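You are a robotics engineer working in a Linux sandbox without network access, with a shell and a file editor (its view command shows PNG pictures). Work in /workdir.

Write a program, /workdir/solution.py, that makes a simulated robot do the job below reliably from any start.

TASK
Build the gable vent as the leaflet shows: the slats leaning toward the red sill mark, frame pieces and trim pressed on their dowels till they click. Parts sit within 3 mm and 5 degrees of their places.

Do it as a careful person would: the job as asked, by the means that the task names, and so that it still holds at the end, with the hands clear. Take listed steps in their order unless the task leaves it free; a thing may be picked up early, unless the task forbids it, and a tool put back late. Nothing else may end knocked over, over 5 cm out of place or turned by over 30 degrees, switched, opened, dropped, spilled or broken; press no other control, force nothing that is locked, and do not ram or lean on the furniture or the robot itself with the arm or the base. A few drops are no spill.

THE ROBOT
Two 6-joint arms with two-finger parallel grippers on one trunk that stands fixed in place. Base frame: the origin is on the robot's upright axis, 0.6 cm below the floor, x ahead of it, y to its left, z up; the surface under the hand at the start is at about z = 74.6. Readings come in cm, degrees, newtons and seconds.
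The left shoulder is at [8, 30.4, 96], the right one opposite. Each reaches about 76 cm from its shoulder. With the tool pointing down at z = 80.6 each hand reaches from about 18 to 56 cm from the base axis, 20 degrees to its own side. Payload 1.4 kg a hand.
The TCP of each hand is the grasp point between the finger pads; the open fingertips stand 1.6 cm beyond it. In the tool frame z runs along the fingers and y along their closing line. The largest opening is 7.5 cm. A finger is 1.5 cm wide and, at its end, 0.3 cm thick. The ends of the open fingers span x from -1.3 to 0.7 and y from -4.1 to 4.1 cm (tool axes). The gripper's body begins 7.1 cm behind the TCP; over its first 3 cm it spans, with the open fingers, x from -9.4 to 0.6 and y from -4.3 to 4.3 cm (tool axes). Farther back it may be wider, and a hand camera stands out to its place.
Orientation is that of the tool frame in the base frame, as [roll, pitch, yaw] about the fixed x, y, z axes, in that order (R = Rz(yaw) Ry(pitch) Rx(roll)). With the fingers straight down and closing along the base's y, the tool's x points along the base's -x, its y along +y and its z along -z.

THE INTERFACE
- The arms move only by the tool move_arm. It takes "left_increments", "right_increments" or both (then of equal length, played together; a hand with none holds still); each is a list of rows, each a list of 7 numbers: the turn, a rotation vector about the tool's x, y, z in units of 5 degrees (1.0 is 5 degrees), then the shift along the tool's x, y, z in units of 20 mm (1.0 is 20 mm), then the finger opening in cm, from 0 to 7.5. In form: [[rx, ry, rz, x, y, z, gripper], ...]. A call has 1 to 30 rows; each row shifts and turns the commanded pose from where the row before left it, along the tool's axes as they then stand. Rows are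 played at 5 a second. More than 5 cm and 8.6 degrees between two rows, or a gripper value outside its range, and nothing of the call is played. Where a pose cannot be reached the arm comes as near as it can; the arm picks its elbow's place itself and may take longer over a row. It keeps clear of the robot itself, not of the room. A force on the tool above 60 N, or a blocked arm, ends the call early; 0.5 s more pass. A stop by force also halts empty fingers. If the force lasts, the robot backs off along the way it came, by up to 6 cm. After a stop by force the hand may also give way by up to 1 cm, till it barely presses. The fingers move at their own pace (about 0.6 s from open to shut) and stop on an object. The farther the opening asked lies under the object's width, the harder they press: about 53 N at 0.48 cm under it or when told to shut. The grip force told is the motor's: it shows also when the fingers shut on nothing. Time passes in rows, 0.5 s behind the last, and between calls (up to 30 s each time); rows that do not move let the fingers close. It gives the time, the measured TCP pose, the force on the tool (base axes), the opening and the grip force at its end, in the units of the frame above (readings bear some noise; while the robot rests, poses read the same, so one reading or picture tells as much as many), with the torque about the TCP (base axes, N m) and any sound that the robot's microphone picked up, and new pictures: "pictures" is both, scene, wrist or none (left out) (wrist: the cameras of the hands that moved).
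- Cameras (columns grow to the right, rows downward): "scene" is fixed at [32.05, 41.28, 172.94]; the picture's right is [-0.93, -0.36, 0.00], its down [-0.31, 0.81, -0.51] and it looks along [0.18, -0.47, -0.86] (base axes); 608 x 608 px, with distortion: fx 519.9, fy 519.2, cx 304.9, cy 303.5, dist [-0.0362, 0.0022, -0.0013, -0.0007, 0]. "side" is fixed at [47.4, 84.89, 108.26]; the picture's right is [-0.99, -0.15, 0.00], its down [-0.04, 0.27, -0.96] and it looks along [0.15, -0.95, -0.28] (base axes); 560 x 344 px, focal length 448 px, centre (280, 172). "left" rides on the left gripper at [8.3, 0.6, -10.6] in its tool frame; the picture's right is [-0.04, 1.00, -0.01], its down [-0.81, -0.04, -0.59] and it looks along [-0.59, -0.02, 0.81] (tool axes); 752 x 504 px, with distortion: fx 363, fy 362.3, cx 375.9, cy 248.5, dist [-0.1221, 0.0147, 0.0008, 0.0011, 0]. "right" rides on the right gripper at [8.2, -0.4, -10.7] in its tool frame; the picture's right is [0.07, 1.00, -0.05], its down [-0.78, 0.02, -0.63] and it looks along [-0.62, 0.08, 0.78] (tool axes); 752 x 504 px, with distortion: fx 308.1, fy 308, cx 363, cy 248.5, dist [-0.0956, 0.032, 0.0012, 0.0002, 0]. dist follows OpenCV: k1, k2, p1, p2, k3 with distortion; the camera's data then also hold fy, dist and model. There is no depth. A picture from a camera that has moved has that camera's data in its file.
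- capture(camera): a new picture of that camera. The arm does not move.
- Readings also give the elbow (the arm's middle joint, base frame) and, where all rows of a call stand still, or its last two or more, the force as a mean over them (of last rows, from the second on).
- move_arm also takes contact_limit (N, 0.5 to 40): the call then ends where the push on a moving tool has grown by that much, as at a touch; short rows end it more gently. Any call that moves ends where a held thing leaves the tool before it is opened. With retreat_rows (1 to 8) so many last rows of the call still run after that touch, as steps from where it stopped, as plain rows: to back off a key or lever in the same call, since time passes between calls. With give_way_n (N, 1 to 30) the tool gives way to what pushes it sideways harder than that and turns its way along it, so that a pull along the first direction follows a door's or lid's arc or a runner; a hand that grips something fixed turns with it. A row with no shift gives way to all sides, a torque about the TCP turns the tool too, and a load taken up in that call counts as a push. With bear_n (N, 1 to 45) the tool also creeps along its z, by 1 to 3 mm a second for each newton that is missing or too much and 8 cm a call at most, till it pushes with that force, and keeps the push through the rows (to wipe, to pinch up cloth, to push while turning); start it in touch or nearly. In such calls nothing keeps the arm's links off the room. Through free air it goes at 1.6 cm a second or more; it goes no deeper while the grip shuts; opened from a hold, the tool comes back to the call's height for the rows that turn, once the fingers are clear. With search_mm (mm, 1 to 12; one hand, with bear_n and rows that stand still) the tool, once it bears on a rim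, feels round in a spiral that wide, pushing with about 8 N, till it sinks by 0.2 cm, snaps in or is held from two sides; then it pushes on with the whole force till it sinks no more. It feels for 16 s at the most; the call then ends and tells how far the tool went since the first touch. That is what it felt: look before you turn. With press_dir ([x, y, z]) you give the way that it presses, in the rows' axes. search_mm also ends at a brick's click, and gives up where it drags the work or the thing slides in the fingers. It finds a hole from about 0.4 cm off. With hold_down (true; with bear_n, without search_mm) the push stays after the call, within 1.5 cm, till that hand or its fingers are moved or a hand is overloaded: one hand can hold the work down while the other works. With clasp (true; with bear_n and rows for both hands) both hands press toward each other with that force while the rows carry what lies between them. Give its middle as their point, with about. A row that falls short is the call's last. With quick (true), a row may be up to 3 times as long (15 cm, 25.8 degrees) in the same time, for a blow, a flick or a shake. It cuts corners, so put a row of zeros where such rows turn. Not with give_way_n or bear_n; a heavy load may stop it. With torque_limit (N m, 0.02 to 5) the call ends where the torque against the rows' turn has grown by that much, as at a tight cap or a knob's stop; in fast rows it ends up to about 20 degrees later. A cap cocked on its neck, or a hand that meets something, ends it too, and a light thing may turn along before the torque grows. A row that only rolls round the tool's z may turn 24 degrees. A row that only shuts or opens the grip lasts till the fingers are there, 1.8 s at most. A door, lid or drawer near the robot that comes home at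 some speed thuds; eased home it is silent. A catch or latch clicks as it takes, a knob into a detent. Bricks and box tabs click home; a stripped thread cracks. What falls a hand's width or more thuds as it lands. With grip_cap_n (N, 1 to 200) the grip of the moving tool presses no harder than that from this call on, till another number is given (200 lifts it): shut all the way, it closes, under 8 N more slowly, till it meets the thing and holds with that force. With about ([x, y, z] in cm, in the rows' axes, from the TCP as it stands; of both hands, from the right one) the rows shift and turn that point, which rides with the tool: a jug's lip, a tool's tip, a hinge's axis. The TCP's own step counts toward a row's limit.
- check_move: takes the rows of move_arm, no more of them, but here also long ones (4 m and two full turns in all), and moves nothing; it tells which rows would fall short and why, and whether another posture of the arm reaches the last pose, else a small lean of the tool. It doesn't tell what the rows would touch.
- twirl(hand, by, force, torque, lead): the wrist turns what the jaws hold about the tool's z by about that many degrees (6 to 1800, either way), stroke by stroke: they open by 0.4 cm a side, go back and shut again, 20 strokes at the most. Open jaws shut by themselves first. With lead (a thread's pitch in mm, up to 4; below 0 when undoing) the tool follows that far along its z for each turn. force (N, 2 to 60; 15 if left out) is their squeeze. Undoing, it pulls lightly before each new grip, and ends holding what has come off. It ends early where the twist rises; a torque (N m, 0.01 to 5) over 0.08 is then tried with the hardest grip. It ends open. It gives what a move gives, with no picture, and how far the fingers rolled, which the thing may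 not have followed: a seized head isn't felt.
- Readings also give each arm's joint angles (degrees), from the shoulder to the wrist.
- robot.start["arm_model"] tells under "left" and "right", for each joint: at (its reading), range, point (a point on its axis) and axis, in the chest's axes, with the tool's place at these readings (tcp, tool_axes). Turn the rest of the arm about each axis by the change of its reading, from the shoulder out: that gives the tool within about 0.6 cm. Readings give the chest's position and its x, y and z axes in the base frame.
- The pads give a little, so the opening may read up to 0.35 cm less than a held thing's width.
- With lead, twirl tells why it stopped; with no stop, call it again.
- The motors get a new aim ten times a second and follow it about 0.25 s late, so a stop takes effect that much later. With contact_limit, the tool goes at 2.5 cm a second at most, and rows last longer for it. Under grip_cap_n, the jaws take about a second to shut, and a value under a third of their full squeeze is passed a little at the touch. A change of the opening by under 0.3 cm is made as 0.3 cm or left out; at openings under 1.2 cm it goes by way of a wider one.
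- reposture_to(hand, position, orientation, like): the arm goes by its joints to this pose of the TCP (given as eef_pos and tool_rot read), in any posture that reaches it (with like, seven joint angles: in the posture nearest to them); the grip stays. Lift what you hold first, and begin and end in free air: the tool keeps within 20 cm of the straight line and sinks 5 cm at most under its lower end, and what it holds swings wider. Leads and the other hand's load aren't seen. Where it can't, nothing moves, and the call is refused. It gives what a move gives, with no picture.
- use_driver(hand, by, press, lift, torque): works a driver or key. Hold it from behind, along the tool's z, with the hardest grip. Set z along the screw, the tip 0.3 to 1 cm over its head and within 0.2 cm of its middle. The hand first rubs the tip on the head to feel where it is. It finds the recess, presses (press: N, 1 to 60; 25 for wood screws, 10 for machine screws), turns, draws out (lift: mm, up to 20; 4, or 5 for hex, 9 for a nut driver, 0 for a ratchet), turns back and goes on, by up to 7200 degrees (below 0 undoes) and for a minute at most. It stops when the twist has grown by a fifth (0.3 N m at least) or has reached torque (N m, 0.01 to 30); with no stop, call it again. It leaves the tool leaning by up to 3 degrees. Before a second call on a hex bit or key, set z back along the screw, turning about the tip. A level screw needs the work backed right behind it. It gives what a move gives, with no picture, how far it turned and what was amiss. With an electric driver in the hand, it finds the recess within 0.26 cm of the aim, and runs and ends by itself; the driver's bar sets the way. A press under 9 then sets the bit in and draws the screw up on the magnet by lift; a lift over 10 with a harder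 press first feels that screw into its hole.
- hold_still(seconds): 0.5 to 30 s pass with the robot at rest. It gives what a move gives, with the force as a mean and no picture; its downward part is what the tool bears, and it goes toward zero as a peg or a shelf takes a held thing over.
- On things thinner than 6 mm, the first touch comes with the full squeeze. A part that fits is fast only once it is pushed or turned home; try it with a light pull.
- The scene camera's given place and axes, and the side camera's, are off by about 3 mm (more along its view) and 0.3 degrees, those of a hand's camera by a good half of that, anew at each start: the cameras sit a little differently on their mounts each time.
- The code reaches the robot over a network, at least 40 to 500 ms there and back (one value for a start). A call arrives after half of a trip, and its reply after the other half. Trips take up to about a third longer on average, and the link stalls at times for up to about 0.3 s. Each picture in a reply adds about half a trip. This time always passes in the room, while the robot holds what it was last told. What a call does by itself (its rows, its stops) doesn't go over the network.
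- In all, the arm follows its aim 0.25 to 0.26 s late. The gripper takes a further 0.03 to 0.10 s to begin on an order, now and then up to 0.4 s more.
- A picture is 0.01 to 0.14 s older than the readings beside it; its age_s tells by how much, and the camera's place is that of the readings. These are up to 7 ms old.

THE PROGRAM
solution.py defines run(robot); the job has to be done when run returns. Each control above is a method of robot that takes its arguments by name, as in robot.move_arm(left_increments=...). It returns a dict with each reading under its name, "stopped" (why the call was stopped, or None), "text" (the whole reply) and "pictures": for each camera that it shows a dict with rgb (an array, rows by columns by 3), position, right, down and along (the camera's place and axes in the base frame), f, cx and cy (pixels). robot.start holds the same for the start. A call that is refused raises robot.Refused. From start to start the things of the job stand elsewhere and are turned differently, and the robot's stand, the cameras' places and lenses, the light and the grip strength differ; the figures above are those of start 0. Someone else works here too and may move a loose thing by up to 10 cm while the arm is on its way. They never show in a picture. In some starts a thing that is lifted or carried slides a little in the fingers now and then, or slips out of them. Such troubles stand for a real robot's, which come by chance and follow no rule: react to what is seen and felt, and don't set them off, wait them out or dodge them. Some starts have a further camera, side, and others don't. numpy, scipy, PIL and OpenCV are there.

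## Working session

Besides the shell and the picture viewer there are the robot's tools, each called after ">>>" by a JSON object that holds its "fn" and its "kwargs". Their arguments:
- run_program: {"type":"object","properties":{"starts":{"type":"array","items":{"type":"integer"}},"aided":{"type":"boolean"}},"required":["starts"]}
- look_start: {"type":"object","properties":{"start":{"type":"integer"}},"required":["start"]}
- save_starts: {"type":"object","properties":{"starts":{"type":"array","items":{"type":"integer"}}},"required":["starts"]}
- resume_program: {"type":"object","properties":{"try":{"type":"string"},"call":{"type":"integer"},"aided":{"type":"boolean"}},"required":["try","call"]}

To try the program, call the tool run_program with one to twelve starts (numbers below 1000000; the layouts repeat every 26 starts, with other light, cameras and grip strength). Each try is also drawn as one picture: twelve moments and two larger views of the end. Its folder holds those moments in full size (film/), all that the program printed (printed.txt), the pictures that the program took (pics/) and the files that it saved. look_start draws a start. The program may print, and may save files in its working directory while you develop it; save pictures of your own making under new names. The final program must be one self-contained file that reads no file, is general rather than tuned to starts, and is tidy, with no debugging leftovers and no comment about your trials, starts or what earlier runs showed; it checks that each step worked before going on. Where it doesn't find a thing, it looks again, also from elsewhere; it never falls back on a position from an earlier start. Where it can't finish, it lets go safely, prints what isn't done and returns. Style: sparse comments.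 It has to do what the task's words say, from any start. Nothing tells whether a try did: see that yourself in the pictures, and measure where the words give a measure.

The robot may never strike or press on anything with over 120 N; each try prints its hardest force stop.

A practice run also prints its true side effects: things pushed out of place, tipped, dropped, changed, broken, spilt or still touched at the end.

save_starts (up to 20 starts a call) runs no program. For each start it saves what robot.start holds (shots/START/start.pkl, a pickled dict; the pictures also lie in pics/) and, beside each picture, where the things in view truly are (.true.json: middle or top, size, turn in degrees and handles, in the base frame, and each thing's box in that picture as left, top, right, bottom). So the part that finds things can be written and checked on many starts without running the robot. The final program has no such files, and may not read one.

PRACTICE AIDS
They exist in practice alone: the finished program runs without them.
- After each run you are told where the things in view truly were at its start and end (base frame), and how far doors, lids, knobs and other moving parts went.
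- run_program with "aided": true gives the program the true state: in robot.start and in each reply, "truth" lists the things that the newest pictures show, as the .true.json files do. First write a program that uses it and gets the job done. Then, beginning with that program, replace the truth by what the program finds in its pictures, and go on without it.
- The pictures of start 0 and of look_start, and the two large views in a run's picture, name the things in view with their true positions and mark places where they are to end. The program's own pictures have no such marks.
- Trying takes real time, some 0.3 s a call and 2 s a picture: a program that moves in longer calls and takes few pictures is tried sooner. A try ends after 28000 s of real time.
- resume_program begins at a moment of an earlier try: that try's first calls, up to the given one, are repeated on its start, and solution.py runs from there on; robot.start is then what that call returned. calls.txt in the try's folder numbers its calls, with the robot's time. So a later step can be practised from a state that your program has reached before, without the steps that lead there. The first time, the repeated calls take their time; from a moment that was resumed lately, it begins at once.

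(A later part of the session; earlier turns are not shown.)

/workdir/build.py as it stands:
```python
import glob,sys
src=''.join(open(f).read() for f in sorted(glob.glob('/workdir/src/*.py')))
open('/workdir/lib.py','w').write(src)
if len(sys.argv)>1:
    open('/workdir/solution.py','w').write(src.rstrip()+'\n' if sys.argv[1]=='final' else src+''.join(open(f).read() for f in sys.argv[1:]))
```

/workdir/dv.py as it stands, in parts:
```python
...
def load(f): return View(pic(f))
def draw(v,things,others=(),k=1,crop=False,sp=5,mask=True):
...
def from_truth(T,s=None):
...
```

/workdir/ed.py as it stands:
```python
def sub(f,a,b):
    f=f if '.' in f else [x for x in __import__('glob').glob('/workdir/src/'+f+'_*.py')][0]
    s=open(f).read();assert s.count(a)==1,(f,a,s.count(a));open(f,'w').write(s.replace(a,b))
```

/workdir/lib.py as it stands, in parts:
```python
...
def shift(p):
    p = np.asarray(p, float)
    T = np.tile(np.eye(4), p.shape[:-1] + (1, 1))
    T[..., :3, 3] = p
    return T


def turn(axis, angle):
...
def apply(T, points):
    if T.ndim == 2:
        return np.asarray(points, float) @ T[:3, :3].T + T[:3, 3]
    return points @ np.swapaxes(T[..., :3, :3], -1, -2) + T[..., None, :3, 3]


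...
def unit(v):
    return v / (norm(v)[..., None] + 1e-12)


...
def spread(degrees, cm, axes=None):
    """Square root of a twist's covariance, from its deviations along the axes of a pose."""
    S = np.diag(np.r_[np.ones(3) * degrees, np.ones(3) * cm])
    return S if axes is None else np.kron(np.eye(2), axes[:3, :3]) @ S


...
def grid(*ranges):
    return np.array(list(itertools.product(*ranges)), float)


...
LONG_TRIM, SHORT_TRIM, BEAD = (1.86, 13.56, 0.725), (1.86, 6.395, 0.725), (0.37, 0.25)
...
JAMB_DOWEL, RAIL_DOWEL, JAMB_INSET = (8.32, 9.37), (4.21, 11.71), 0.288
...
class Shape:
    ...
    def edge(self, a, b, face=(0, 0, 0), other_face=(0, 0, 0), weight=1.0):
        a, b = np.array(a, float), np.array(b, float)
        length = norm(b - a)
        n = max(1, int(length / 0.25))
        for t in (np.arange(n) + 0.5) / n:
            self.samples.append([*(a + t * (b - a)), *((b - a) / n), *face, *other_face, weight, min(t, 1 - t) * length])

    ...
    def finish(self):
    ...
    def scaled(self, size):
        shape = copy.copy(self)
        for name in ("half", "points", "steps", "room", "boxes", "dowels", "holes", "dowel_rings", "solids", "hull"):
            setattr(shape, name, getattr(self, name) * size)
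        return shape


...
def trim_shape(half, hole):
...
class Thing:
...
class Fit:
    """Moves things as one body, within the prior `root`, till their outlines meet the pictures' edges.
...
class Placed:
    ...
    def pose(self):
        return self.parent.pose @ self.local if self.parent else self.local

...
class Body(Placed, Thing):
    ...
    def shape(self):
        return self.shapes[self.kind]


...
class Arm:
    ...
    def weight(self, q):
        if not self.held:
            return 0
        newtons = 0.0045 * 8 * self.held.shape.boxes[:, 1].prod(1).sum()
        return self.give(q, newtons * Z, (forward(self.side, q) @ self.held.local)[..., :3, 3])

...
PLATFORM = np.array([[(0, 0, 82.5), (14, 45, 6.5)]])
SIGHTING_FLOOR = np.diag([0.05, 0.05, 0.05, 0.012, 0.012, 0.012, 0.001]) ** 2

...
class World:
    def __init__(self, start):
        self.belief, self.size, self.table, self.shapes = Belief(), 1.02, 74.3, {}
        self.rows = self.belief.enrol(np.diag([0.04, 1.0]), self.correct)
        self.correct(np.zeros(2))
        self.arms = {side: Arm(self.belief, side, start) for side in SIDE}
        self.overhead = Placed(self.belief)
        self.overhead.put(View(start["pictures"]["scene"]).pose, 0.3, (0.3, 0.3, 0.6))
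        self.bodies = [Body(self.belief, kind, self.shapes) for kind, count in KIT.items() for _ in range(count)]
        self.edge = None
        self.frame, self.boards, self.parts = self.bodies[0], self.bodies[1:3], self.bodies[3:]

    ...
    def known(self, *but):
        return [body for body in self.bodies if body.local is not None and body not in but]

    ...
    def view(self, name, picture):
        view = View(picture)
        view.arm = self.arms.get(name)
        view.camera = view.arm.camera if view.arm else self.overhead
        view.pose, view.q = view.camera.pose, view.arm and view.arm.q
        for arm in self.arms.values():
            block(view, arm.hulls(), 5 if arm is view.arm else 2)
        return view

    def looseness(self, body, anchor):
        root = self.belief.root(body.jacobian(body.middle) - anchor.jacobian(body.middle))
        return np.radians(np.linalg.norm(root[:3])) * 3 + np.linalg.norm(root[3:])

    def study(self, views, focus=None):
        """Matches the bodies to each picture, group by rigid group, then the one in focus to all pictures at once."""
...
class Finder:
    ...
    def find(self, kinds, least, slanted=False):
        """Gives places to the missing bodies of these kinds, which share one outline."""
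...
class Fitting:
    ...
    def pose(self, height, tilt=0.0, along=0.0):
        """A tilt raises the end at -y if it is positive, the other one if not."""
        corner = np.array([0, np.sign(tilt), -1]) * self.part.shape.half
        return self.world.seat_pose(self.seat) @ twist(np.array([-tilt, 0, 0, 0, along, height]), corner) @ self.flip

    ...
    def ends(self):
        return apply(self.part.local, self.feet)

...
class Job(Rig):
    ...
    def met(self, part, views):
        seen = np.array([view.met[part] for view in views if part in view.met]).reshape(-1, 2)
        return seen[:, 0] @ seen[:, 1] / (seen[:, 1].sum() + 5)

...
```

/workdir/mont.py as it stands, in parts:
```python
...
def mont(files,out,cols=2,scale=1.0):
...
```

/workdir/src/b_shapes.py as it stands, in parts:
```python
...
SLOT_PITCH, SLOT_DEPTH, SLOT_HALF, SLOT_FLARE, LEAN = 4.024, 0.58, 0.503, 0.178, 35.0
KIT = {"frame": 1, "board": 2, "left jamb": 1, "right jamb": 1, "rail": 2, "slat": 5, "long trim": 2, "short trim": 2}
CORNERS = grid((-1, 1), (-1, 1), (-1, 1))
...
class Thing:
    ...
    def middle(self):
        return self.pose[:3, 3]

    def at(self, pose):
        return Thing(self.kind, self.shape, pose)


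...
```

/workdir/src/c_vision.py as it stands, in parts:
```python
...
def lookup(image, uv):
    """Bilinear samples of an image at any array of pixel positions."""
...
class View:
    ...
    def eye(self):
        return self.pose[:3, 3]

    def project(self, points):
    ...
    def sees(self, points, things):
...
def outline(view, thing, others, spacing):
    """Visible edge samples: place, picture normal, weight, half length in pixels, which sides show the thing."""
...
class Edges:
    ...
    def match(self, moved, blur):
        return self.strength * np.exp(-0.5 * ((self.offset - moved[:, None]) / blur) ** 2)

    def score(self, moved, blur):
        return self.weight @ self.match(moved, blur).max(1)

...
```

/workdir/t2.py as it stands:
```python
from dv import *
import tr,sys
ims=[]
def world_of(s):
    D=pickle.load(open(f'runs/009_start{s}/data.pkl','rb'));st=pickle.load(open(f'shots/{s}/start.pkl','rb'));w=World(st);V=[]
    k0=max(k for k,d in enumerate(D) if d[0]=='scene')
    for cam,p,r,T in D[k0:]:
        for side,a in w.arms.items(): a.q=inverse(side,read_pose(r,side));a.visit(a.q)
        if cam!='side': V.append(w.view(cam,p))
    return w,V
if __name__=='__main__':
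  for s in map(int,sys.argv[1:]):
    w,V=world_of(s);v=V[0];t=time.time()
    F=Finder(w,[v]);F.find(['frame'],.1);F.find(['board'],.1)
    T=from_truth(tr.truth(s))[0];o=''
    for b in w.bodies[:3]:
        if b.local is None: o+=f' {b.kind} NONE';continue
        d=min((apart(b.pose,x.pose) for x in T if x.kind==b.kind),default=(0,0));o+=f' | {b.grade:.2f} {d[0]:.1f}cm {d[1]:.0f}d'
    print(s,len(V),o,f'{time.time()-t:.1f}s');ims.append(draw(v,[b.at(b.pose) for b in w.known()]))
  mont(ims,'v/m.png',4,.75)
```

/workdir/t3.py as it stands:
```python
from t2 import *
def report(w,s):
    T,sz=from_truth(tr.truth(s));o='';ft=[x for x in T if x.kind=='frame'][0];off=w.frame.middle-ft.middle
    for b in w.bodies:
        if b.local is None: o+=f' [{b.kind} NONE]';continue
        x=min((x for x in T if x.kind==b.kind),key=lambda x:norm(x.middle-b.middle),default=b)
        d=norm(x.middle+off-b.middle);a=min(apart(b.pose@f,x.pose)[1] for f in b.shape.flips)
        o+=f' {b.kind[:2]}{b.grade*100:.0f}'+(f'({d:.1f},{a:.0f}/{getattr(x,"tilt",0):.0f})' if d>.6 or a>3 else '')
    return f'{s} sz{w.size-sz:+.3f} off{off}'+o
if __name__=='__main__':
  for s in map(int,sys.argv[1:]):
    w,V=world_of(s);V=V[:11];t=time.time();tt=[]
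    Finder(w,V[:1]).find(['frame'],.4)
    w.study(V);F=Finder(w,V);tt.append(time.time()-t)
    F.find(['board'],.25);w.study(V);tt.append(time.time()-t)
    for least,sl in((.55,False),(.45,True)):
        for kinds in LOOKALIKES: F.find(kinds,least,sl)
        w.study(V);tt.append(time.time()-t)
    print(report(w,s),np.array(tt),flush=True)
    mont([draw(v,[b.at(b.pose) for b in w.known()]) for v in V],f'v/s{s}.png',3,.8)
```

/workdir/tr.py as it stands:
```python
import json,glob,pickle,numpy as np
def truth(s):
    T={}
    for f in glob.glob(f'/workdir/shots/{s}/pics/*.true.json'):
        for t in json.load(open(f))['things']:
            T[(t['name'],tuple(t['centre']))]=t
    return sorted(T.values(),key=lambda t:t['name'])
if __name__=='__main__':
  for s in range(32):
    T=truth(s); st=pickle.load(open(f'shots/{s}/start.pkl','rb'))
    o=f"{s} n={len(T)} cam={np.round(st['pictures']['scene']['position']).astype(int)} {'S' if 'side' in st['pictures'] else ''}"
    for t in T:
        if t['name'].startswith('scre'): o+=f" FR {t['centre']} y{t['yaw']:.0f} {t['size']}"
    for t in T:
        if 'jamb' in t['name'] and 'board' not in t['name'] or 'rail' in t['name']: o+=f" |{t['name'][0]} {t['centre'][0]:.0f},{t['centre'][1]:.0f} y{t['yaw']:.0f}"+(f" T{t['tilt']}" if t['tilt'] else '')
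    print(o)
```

View /workdir/v/s4.png

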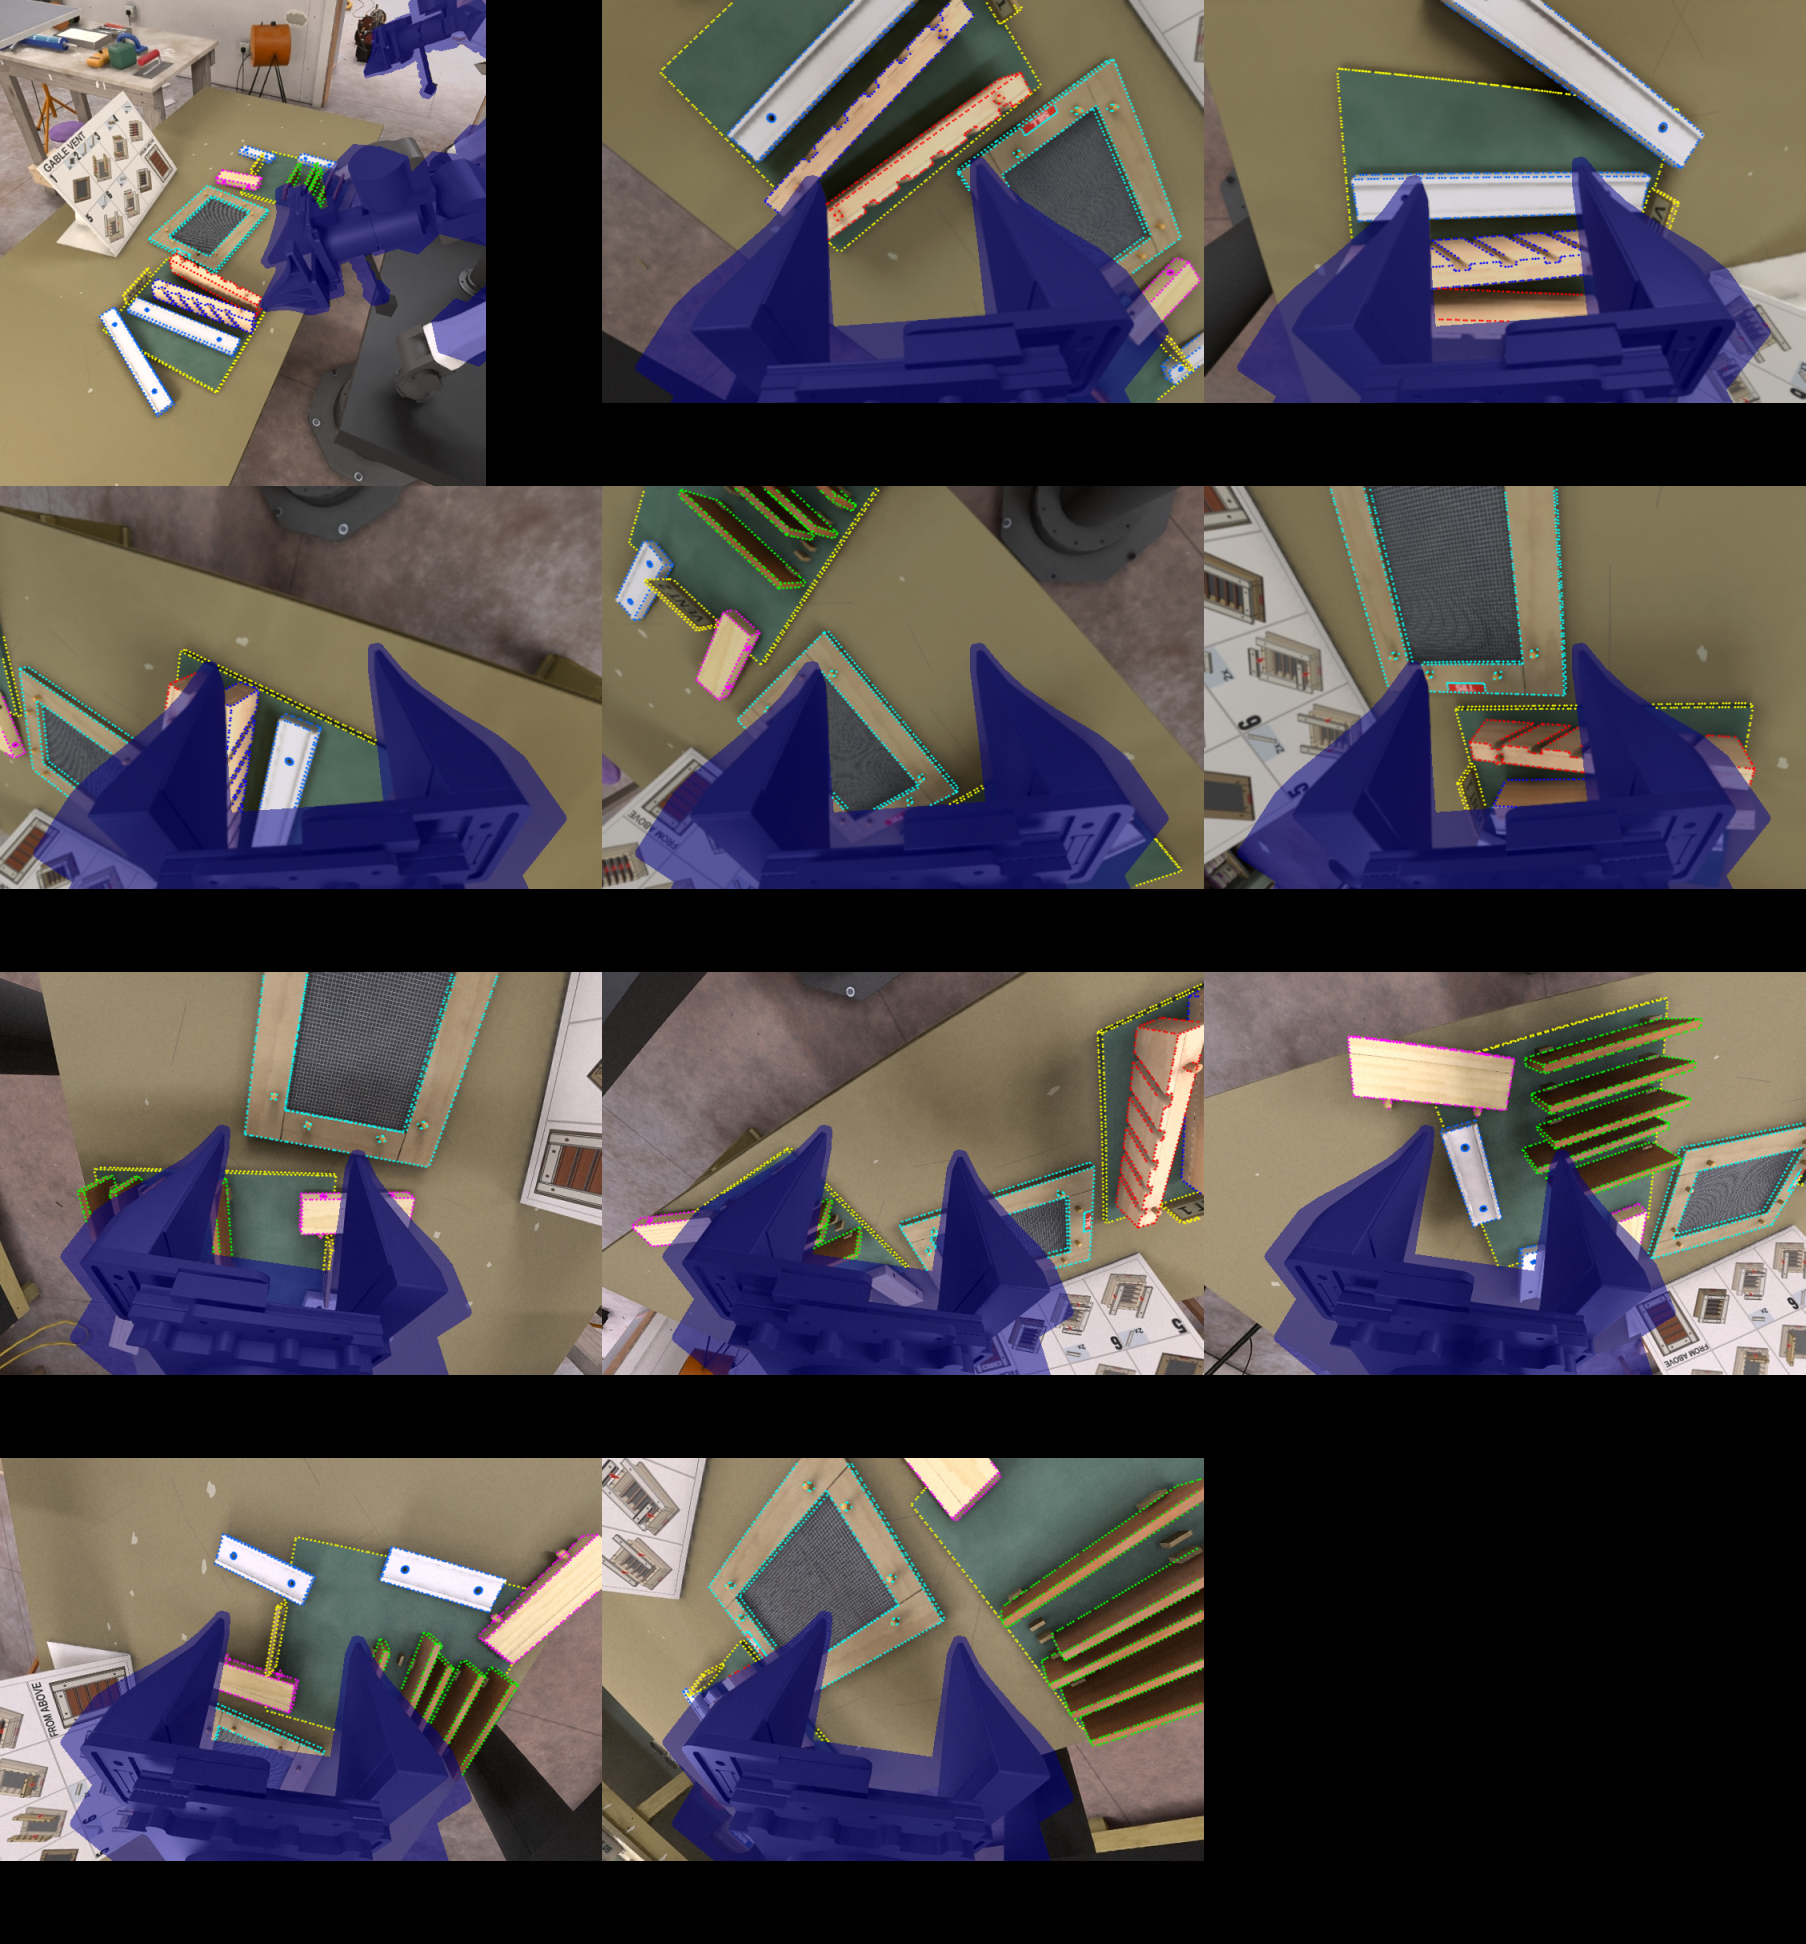

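```bash
cd /workdir && cat > t4.py <<'E'
from t2 import *
def uw(c):
    r,g,b=np.log(c+12).T;return f'{np.median(r-g):+.2f},{np.median(g-b):+.2f},{np.median(c[:,1]):3.0f}' if len(c)>3 else '      -        '
for s in range(12):
    w,V=world_of(s);V=V[:11]
    Finder(w,V[:1]).find(['frame'],.4);w.study(V)
    T,sz=from_truth(tr.truth(s));off=w.frame.middle-[x for x in T if x.kind=='frame'][0].middle
    for t in T: t.pose=shift(off)@t.pose
    for name,vs in (('s',V[:1]),('l',V[1:6]),('r',V[6:])):
        o=''
        for kinds,pts in ((['frame'],grid(np.linspace(-.5,.5,9),np.linspace(-.6,.6,9),[0])),(['long trim','short trim'],grid((-.4,.4),np.linspace(-.5,.5,9),[1])),(['left jamb','right jamb','rail'],grid([0],np.linspace(-.5,.5,9),[1])),(['slat'],grid([0],np.linspace(-.5,.5,9),[1]))):
            c=[np.zeros((0,3))]
            for v in vs:
                for t in T:
                    if t.kind in kinds and t.tilt<20:
                        P=apply(t.pose,pts*t.shape.half);c.append(lookup(v.smooth,v.project(P))[v.sees(P,[x for x in T if x is not t])])
            o+=' | '+uw(np.vstack(c))
        print(s,name,o)
E
python3 t4.py
```

```text
0 s  | -0.10,-0.05, 86 | -0.11,-0.00,254 | +0.05,+0.22,209 | +0.40,+0.16, 98
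0 l  | -0.02,-0.02, 91 | +0.01,+0.00,233 | +0.12,+0.25,203 | +0.51,+0.27,116
0 r  | -0.02,-0.03, 77 | -0.01,-0.00,248 | +0.15,+0.26,157 | +0.49,+0.18, 97
1 s  | -0.02,+0.01,103 | -0.01,+0.04,242 | +0.06,+0.28,235 | +0.34,+0.46,110
1 l  | +0.04,-0.05,106 | +0.06,-0.01,216 | +0.09,+0.20,214 | +0.39,+0.34,127
1 r  | +0.02,-0.06,104 | +0.05,-0.02,235 | +0.05,+0.20,241 | +0.51,+0.44,123
2 s  | +0.00,+0.00,102 | +0.01,+0.02,229 | +0.10,+0.19,213 | +0.05,+0.23, 99
2 l  | +0.05,-0.04,109 | +0.06,-0.02,209 | +0.07,+0.16,238 | +0.56,+0.27, 79
2 r  | -0.04,+0.03,132 | -0.04,+0.05,226 | +0.01,+0.22,242 | +0.39,+0.42,124
3 s  | -0.09,+0.03, 93 | -0.05,+0.09,242 | +0.07,+0.38,225 | +0.37,+0.22,118
3 l  | -0.03,-0.07, 85 | +0.01,-0.02,208 |       -         |       -        
3 r  | +0.00,-0.03, 66 | +0.03,+0.00,226 | +0.16,+0.30,195 | +0.49,+0.13,106
4 s  | +0.01,-0.01, 85 | +0.04,+0.02,240 | +0.09,+0.22,232 | +0.38,+0.37, 73
4 l  | -0.03,-0.04, 75 | +0.02,-0.00,199 | +0.14,+0.22,186 | +0.40,+0.39, 92
4 r  | +0.01,-0.06, 93 | +0.04,-0.04,226 | +0.07,+0.15,236 | +0.38,+0.33,127
5 s  | +0.03,-0.05, 84 | +0.02,+0.01,227 | +0.15,+0.19,193 | +0.36,+0.32, 95
5 l  | -0.03,-0.06, 97 | +0.00,-0.00,230 | +0.12,+0.17,180 |       -        
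5 r  | +0.07,-0.06, 81 | +0.02,-0.00,237 | +0.20,+0.15,167 | +0.41,+0.29,102
6 s  | -0.02,+0.09, 79 | -0.03,+0.14,239 | +0.12,+0.40,203 |       -        
6 l  | -0.03,+0.05, 76 | -0.03,+0.09,224 | +0.16,+0.34,195 | +0.38,+0.36,103
6 r  | +0.05,+0.10, 75 | +0.05,+0.12,187 | +0.16,+0.32,200 | +0.44,+0.35, 99
7 s  | +0.05,+0.01, 59 | +0.07,+0.04,205 | +0.20,+0.33,143 | +0.48,+0.29, 96
7 l  | -0.03,-0.02, 66 | -0.01,+0.03,215 | +0.09,+0.30,174 | +0.30,+0.24,106
7 r  | -0.06,+0.05, 73 | -0.04,+0.07,248 | +0.05,+0.39,190 | +0.38,+0.43,123
8 s  | -0.07,-0.02, 82 | -0.06,+0.01,243 | +0.07,+0.20,204 | +0.38,+0.19, 95
8 l  | +0.01,+0.05, 82 | +0.04,+0.08,217 | +0.16,+0.24,200 | +0.49,+0.17,109
8 r  | +0.04,-0.02, 65 | +0.05,+0.01,213 | +0.19,+0.40,150 | +0.60,+0.27, 96
9 s  | +0.01,-0.07, 77 | +0.04,-0.04,198 | +0.14,+0.18,189 | +0.39,+0.13, 77
9 l  | -0.07,-0.03, 84 | -0.04,+0.02,185 | +0.11,+0.24,213 |       -        
9 r  | -0.02,-0.05, 71 | +0.00,-0.02,208 | +0.09,+0.24,218 | +0.51,+0.22,103
10 s  | -0.03,-0.03, 74 | -0.02,-0.01,213 | +0.05,+0.23,195 | +0.35,+0.26,107
10 l  | +0.00,+0.08, 87 | +0.02,+0.11,218 | +0.09,+0.33,200 | +0.38,+0.37,124
10 r  | +0.01,-0.01, 80 | +0.03,+0.01,236 | +0.10,+0.27,219 | +0.47,+0.41,140
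11 s  | +0.03,+0.08, 93 | +0.02,+0.09,229 | +0.09,+0.33,217 | -0.08,+0.23, 66
11 l  | -0.01,+0.05,109 | +0.00,+0.06,253 | +0.05,+0.35,242 |       -        
11 r  | +0.03,+0.04, 88 | +0.02,+0.05,199 | +0.08,+0.26,231 | +0.40,+0.49,139
```

```bash
cd /workdir && python3 - <<'E'
from ed import sub
sub('e','''        view.pose, view.q = view.camera.pose, view.arm and view.arm.q
''','''        view.pose, view.q = view.camera.pose, view.arm and view.arm.q
        view.smooth *= self.gains.get(view.camera, 1)
''')
sub('e','''    def looseness(''','''    def balance_colours(self, views):
        """Takes each camera's colour cast out, going by the frame's grey screen."""
        points, others = apply(self.frame.pose, self.frame.shape.patches[0][1] * self.frame.shape.half), self.known(self.frame)
        for camera in {view.camera for view in views} - set(self.gains):
            own = [view for view in views if view.camera is camera]
            greys = np.vstack([lookup(view.smooth, view.project(points))[view.sees(points, others)] for view in own])
            if len(greys) > 8:
                self.gains[camera] = np.clip(np.median(greys[:, 1:2] / (greys + 0.1), 0) * SCREEN_TINT, 0.8, 1.25)
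                for view in own:
                    view.smooth *= self.gains[camera]

    def looseness(''')
sub('e','''        self.edge = None
''','''        self.edge, self.gains = None, {}
''')
sub('e','''SIGHTING_FLOOR = ''','''SCREEN_TINT = (0.99, 1, 1.035)
SIGHTING_FLOOR = ''')
sub('t3.py','w.study(V);F=','w.study(V);w.balance_colours(V);F=')
sub('t3.py',"    mont(","    pickle.dump((w,V),open(f'/tmp/w{s}.pkl','wb'))\n    mont(")
E
python3 build.py; (python3 t3.py 6 7 4 > /tmp/a 2>&1 & python3 t3.py 10 11 8; wait; cat /tmp/a); ls -la /tmp/w*.pkl
```

```text
10 sz-0.005 off[0.11 0.7  0.38] fr78 bo41 bo38 le83 ri77 ra77(0.5,96/96) ra82 sl76 sl77 sl79 sl73 sl77 lo85 lo78(0.1,3/0) sh85 sh70 [ 0.99  5.04 34.18 36.26]
11 sz-0.003 off[-0.2   0.13 -0.2 ] fr77 bo32 bo31 le77 ri77 ra82 ra76(0.5,90/90) sl79 sl77 sl74 sl70 sl74 lo82 lo65 sh89 sh85 [ 0.87  4.29 28.56 30.35]
8 sz-0.001 off[ 0.14 -0.1   0.09] fr54 bo45 bo41 le79 ri77 ra80(0.5,90/90) ra72 sl74 sl76 sl76 sl75 sl75 lo71 lo70 sh78 sh64 [ 0.99  4.39 29.15 31.24]
6 sz-0.004 off[-0.02  0.76 -0.  ] fr72 bo42 bo38 le70 ri71 ra80 ra80 sl74 sl72 sl74 sl66 sl67 lo85 lo69(0.0,3/0) sh82 sh75(0.1,7/7) [ 1.02  4.72 35.6  37.95]
7 sz-0.001 off[-0.02 -0.08 -0.05] fr79 bo46 bo41 le77 ri82 ra83 ra83 sl79 sl81 sl83 sl81 sl82 lo81 lo79 sh78 sh74 [ 0.97  4.36 29.5  43.51]
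4 sz-0.001 off[ 0.19 -0.34 -0.32] fr72 bo35 bo40 le72 ri74 ra79(0.5,90/90) ra77(0.4,89/90) sl76 sl79 sl75 sl69 sl65 lo65 lo73(0.1,172/5) sh90 sh76(0.1,5/5) [ 0.92  4.29 27.58 29.31]
-rw-r--r-- 1 agent agent 218915574 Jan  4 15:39 /tmp/w10.pkl
-rw-r--r-- 1 agent agent 218915124 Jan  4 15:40 /tmp/w11.pkl
-rw-r--r-- 1 agent agent 218915169 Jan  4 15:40 /tmp/w4.pkl
-rw-r--r-- 1 agent agent 218915664 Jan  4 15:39 /tmp/w6.pkl
-rw-r--r-- 1 agent agent 218915799 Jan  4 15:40 /tmp/w7.pkl
-rw-r--r-- 1 agent agent 218916069 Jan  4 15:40 /tmp/w8.pkl
```

```bash
cd /workdir && cat > t4.py <<'E'
from t2 import *
ims=[]
for s in (4,6,10,11):
    w,V=pickle.load(open(f'/tmp/w{s}.pkl','rb'));K=[b.at(b.pose) for b in w.known()];L=[t for t in K if t.kind=='long trim']
    n=[sum(len(outline(v,t,[],5)[0]) for t in L) for v in V]
    for k in np.argsort(n)[-1:]: ims.append(draw(V[k],L,[t for t in K if t not in L],2,True,12,False)[:620,:1000])
    print(s,[ (t.pose[2,:3],t.middle[2]-w.table) for t in L])
mont(ims,'v/m.png',2,1)
E
python3 t4.py
```

```text
4 [(array([-0.04, -0.  ,  1.  ]), np.float64(1.620411340996725)), (array([-0.14,  0.04, -0.99]), np.float64(1.3417249732541734))]
6 [(array([ 0.01, -0.  ,  1.  ]), np.float64(1.7212107712006457)), (array([-0.05,  0.  ,  1.  ]), np.float64(1.6977272653920323))]
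10 [(array([-0.05, -0.  ,  1.  ]), np.float64(1.657933303742837)), (array([ 0.05, -0.  ,  1.  ]), np.float64(1.6172105385319355))]
11 [(array([0.01, 0.  , 1.  ]), np.float64(1.578862139663869)), (array([0.01, 0.  , 1.  ]), np.float64(1.5875415984752692))]
```

View /workdir/v/m.png

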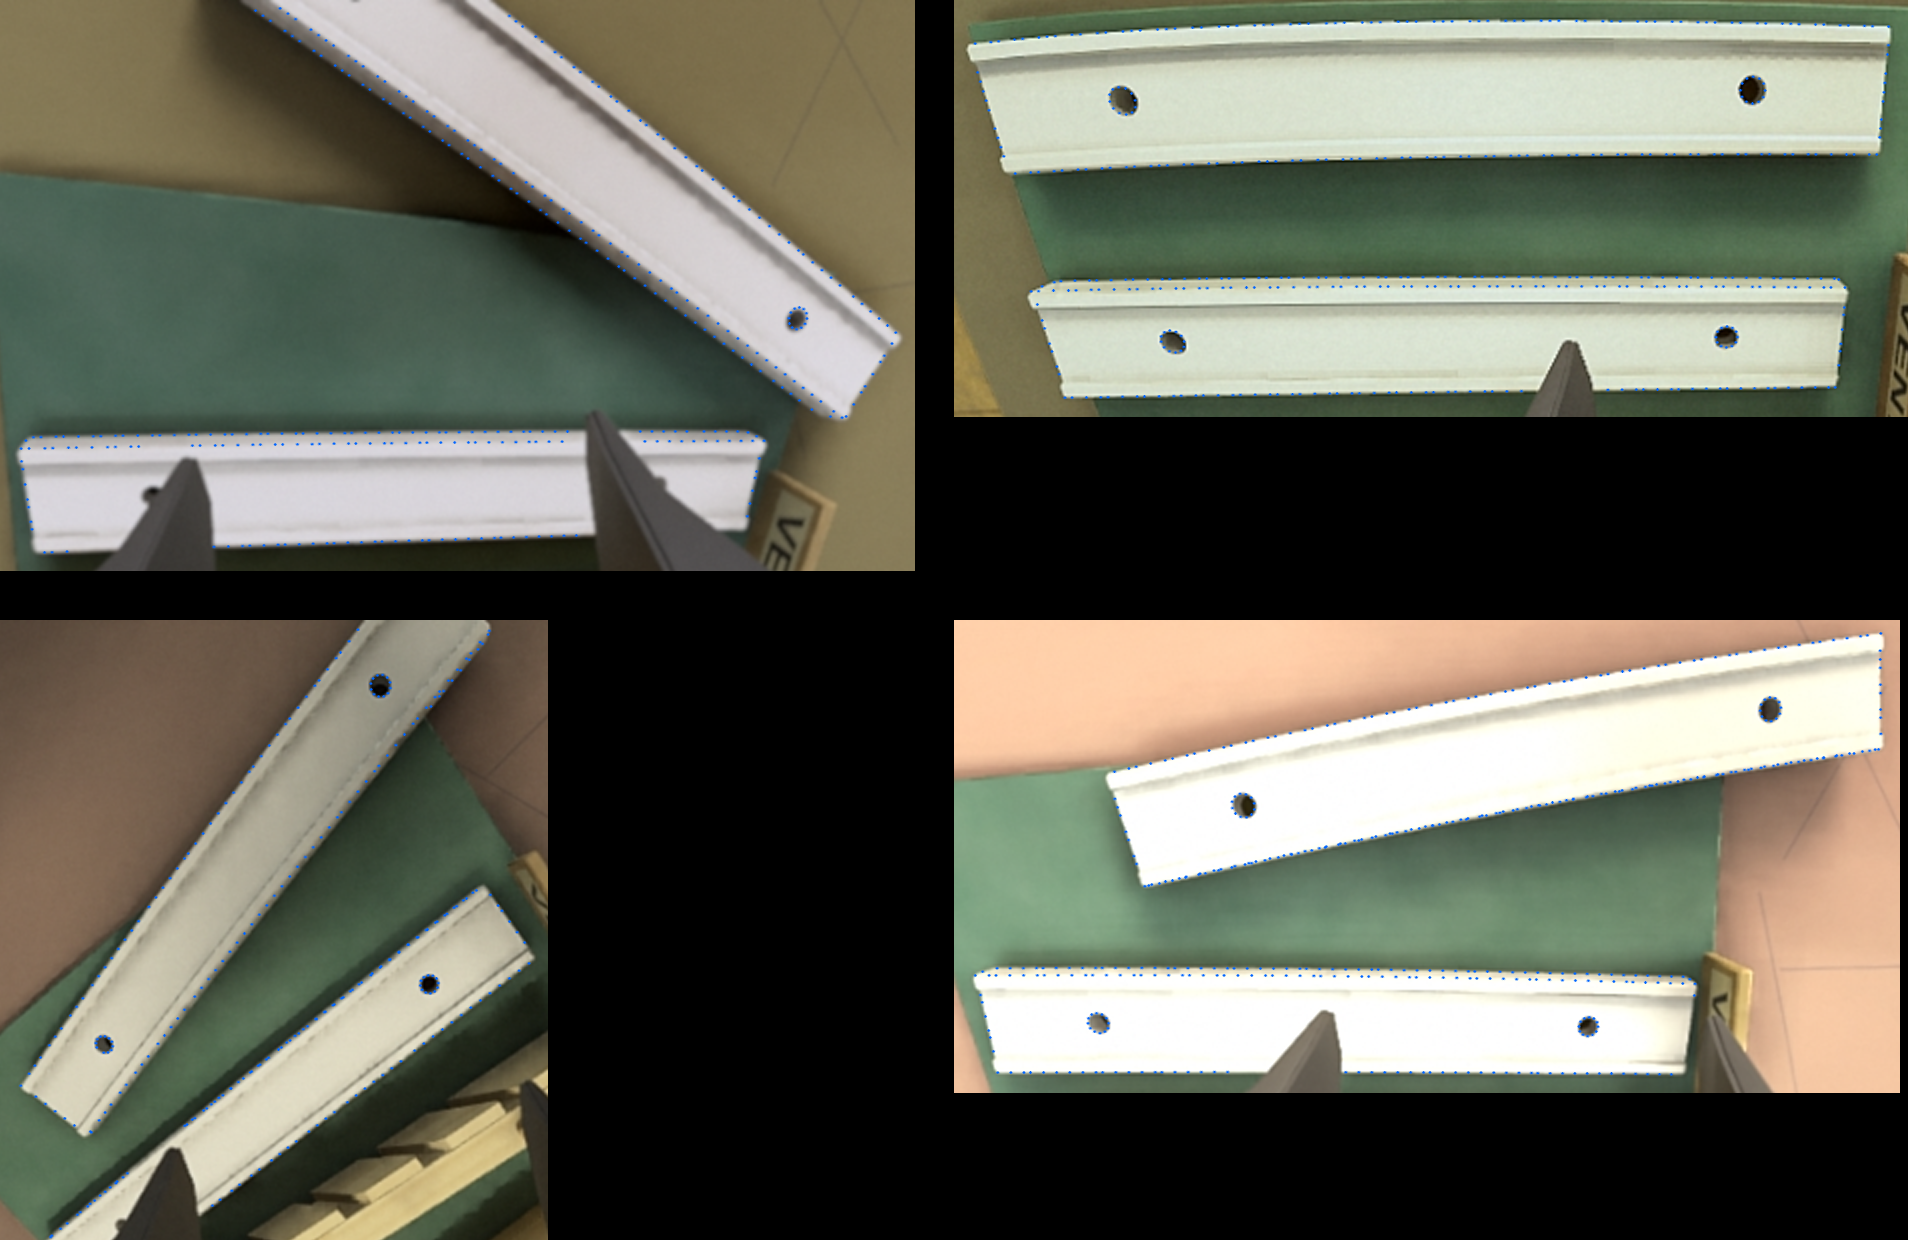

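```bash
cd /workdir && cat > t4.py <<'E'
from t2 import *
import lib
def shp(half,hole,wt):
    s=trim_shape(half,hole);(w,l,h)=half;s.boxes=list(s.boxes);s.holes=list(s.holes);s.dowels=[]
    for k in(-1,1):
        if wt: s.edge((k*(w-BEAD[0]),-l,h),(k*(w-BEAD[0]),l,h),k*X,weight=wt)
    return s.finish()
for s in (4,6,7,8,10,11):
    w,V=pickle.load(open(f'/tmp/w{s}.pkl','rb'));K=[b.at(b.pose) for b in w.known()]
    for t in K:
        if 'trim' not in t.kind: continue
        P=t.pose@turn('y',180*(t.pose[2,2]<0));o=''
        for wt in (0,.5):
            S=shp(*((LONG_TRIM,JAMB_DOWEL[1]) if t.kind[0]=='l' else (SHORT_TRIM,RAIL_DOWEL[0])),wt).scaled(w.size)
            f=[Fit(V,[Thing(t.kind,S,P@turn('y',a))],[x for x in K if x is not t],spread(1,.12),draws=200,spacing=4) for a in(0,180)]
            o+=f' | {f[0].quality:.2f} {f[1].quality-f[0].quality:+.2f} roll {np.degrees(f[0].pose[2,0]):+.1f} h {f[0].pose[2,3]-w.table-1.473*w.size:+.2f}'
        print(s,t.kind[:2],o)
E
python3 t4.py
```

```text
4 lo  | 0.66 -0.09 roll -2.3 h +0.12 | 0.55 +0.02 roll -2.1 h +0.11
4 lo  | 0.84 -0.01 roll +8.0 h -0.11 | 0.70 +0.12 roll +8.1 h -0.19
4 sh  | 0.90 -0.02 roll -0.4 h +0.14 | 0.80 +0.09 roll -0.4 h +0.13
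4 sh  | 0.77 -0.10 roll -0.5 h -0.15 | 0.71 -0.04 roll -0.5 h -0.17
6 lo  | 0.87 -0.05 roll +0.5 h +0.15 | 0.73 +0.10 roll +1.1 h +0.12
6 lo  | 0.71 -0.08 roll -3.0 h +0.14 | 0.58 +0.05 roll -3.3 h +0.13
6 sh  | 0.85 -0.09 roll +1.1 h +0.07 | 0.75 +0.00 roll +1.4 h +0.06
6 sh  | 0.77 -0.11 roll -1.0 h +0.02 | 0.69 -0.02 roll -1.1 h +0.00
7 lo  | 0.85 -0.06 roll -0.5 h +0.11 | 0.78 +0.02 roll +0.0 h +0.10
7 lo  | 0.83 -0.06 roll +0.7 h +0.10 | 0.75 +0.02 roll +0.3 h +0.09
7 sh  | 0.79 -0.08 roll -0.9 h +0.09 | 0.71 -0.01 roll -0.5 h +0.07
7 sh  | 0.79 -0.05 roll +0.5 h +0.09 | 0.70 +0.04 roll +0.2 h +0.08
8 lo  | 0.76 -0.05 roll -1.9 h +0.14 | 0.70 +0.00 roll -1.9 h +0.12
8 lo  | 0.78 -0.05 roll -1.3 h +0.09 | 0.70 +0.02 roll -1.4 h +0.09
8 sh  | 0.78 -0.07 roll +1.6 h +0.07 | 0.69 +0.02 roll +1.3 h +0.05
8 sh  | 0.64 -0.05 roll -1.3 h +0.08 | 0.58 +0.01 roll -1.5 h +0.07
10 lo  | 0.88 -0.04 roll -3.1 h +0.13 | 0.78 +0.06 roll -3.0 h +0.12
10 lo  | 0.83 -0.04 roll +2.8 h +0.09 | 0.73 +0.06 roll +2.5 h +0.08
10 sh  | 0.86 -0.05 roll +1.1 h +0.07 | 0.77 +0.03 roll +0.8 h +0.06
10 sh  | 0.75 -0.08 roll -0.5 h +0.06 | 0.68 -0.00 roll -0.2 h +0.05
11 lo  | 0.87 -0.08 roll +0.6 h +0.14 | 0.74 +0.04 roll +0.7 h +0.13
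11 lo  | 0.67 -0.06 roll +0.4 h +0.13 | 0.59 +0.01 roll -0.5 h +0.11
11 sh  | 0.90 -0.01 roll -1.9 h +0.13 | 0.79 +0.10 roll -2.0 h +0.13
11 sh  | 0.86 -0.02 roll +0.8 h +0.07 | 0.77 +0.07 roll +0.8 h +0.06
```

```bash
cd /workdir && python3 - <<'E'
from ed import sub
sub('c','''            self.count = edges.weight.sum()
            self.quality = edges.score(J @ step, 1.0) / self.count
''','''            weights = edges.weight * (unit(edges.slope) @ moved[0].pose[:3, 1]) ** [[0], [2]]
            self.met = np.c_[weights @ edges.match(J @ step, 1.0).max(1), weights.sum(1)]
''')
sub('c','''                self.quality = 0.0
''','''                self.met = np.zeros((2, 2))
''')
sub('c','''        self.motion, self.growth, self.quality, self.count = np.eye(4), 0.0, 0.0, 0
''','''        self.motion, self.growth = np.eye(4), 0.0
''')
sub('c','''        self.pose = self.motion @ things[0].pose
''','''        self.pose, self.quality, self.count = self.motion @ things[0].pose, agreement(self.met), self.met[0, 1]
''')
sub('c','''    A seventh row of root lets their size change. quality is the share of the outline that is met; info and pull are
    the normal equations for a further twist and change of size."""''','''    A seventh row of root lets their size change. info and pull are the normal equations for a further twist and
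    change of size."""''')
sub('c','''class Fit:''','''def agreement(met):
    """From 0 to 1, out of how much was met and how much was looked for: of a whole outline, and of its ends."""
    return min(met[0, 0] / (met[0, 1] + 2), 1.35 * (met[1, 0] + 2) / (met[1, 1] + 3))


class Fit:''')
sub('c','''rows.append((jacobian, weight, offset, strength, points, index, slope))''','''rows.append((jacobian, weight, offset, strength, slope))''')
sub('c','''self.strength, self.points, self.index, self.slope =''','''self.strength, self.slope =''')
sub('c','''points, normal, weight, reach, sides, index = outline''','''points, normal, weight, reach, sides = outline''')
sub('c','''reach, sides, index)]''','''reach, sides)]''')
sub('c','''np.zeros((n, 2), bool),
                      -1 - (k * 72 + best[keep])))''','''np.zeros((n, 2), bool)))''')
sub('e','''view.met[body] = fit.quality, fit.count''','''view.met[body] = fit.met''')
E
python3 build.py; cat > t4.py <<'E'
from t2 import *
import collections
R=collections.defaultdict(list)
for s in (4,6,7,8,10,11):
    w,V=pickle.load(open(f'/tmp/w{s}.pkl','rb'));K=[b.at(b.pose) for b in w.known()]
    for t in K:
      for v in V:
        f=[Fit([v],[t.at(t.pose@shift(d*Y))],[x for x in K if x is not t],spread(.4,.08),draws=0,rounds=1,fine=True) for d in(0,1.2)]
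        if f[0].count>25: R[t.kind[-5:],v.arm is None].append([f[0].met[0,0]/f[0].count,f[0].met[1,0]/(f[0].met[1,1]+1e-9),f[0].quality,f[1].quality,f[0].met[1,1]])
for k,r in sorted(R.items()): print(k,len(r),*[np.percentile(c,[3,20,50,90]) for c in np.array(r).T])
E
python3 t4.py
```

```text
(' jamb', False) 59 [0.62 0.75 0.83 0.88] [0.6  0.67 0.76 0.85] [0.62 0.73 0.8  0.86] [0.18 0.23 0.33 0.45] [ 2.82 12.56 18.19 32.41]
(' jamb', True) 11 [0.67 0.71 0.79 0.85] [0.28 0.56 0.69 0.75] [0.57 0.68 0.77 0.8 ] [0.22 0.31 0.33 0.44] [ 5.06  8.99 13.49 23.51]
(' trim', False) 70 [0.53 0.74 0.84 0.93] [0.51 0.77 0.88 0.94] [0.5  0.72 0.82 0.91] [0.11 0.14 0.18 0.33] [ 3.05  9.07 13.42 22.27]
(' trim', True) 21 [0.57 0.67 0.79 0.88] [0.56 0.62 0.74 0.89] [0.55 0.65 0.75 0.85] [0.14 0.19 0.28 0.47] [ 3.12  5.31  9.45 13.4 ]
('board', False) 86 [0.52 0.67 0.75 0.82] [0.5  0.65 0.75 0.83] [0.51 0.65 0.73 0.8 ] [0.1  0.15 0.25 0.53] [ 0.   11.97 35.95 73.83]
('board', True) 12 [0.48 0.51 0.59 0.69] [0.48 0.54 0.64 0.82] [0.46 0.49 0.58 0.67] [0.15 0.18 0.21 0.3 ] [14.12 26.21 42.09 65.77]
('frame', False) 52 [0.67 0.71 0.77 0.83] [0.57 0.69 0.75 0.82] [0.67 0.7  0.76 0.82] [0.09 0.13 0.2  0.41] [  7.57  30.58  64.39 111.39]
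('frame', True) 6 [0.73 0.74 0.77 0.79] [0.67 0.7  0.75 0.8 ] [0.72 0.73 0.76 0.78] [0.19 0.22 0.32 0.37] [19.83 34.13 42.05 58.25]
('rail', False) 65 [0.71 0.77 0.81 0.88] [0.53 0.65 0.74 0.86] [0.68 0.73 0.78 0.86] [0.11 0.17 0.25 0.49] [ 2.4   5.53 12.15 20.18]
('rail', True) 9 [0.68 0.74 0.78 0.85] [0.56 0.64 0.77 0.84] [0.64 0.7  0.75 0.8 ] [0.24 0.35 0.44 0.58] [2.54 4.89 5.44 9.08]
('slat', False) 114 [0.6  0.74 0.8  0.88] [0.4  0.55 0.68 0.87] [0.56 0.68 0.77 0.85] [0.19 0.24 0.33 0.56] [ 0.44  2.94  6.38 11.71]
('slat', True) 20 [0.64 0.73 0.78 0.86] [0.31 0.48 0.65 0.77] [0.6  0.68 0.73 0.82] [0.39 0.45 0.59 0.66] [1.05 1.28 1.79 3.68]
```

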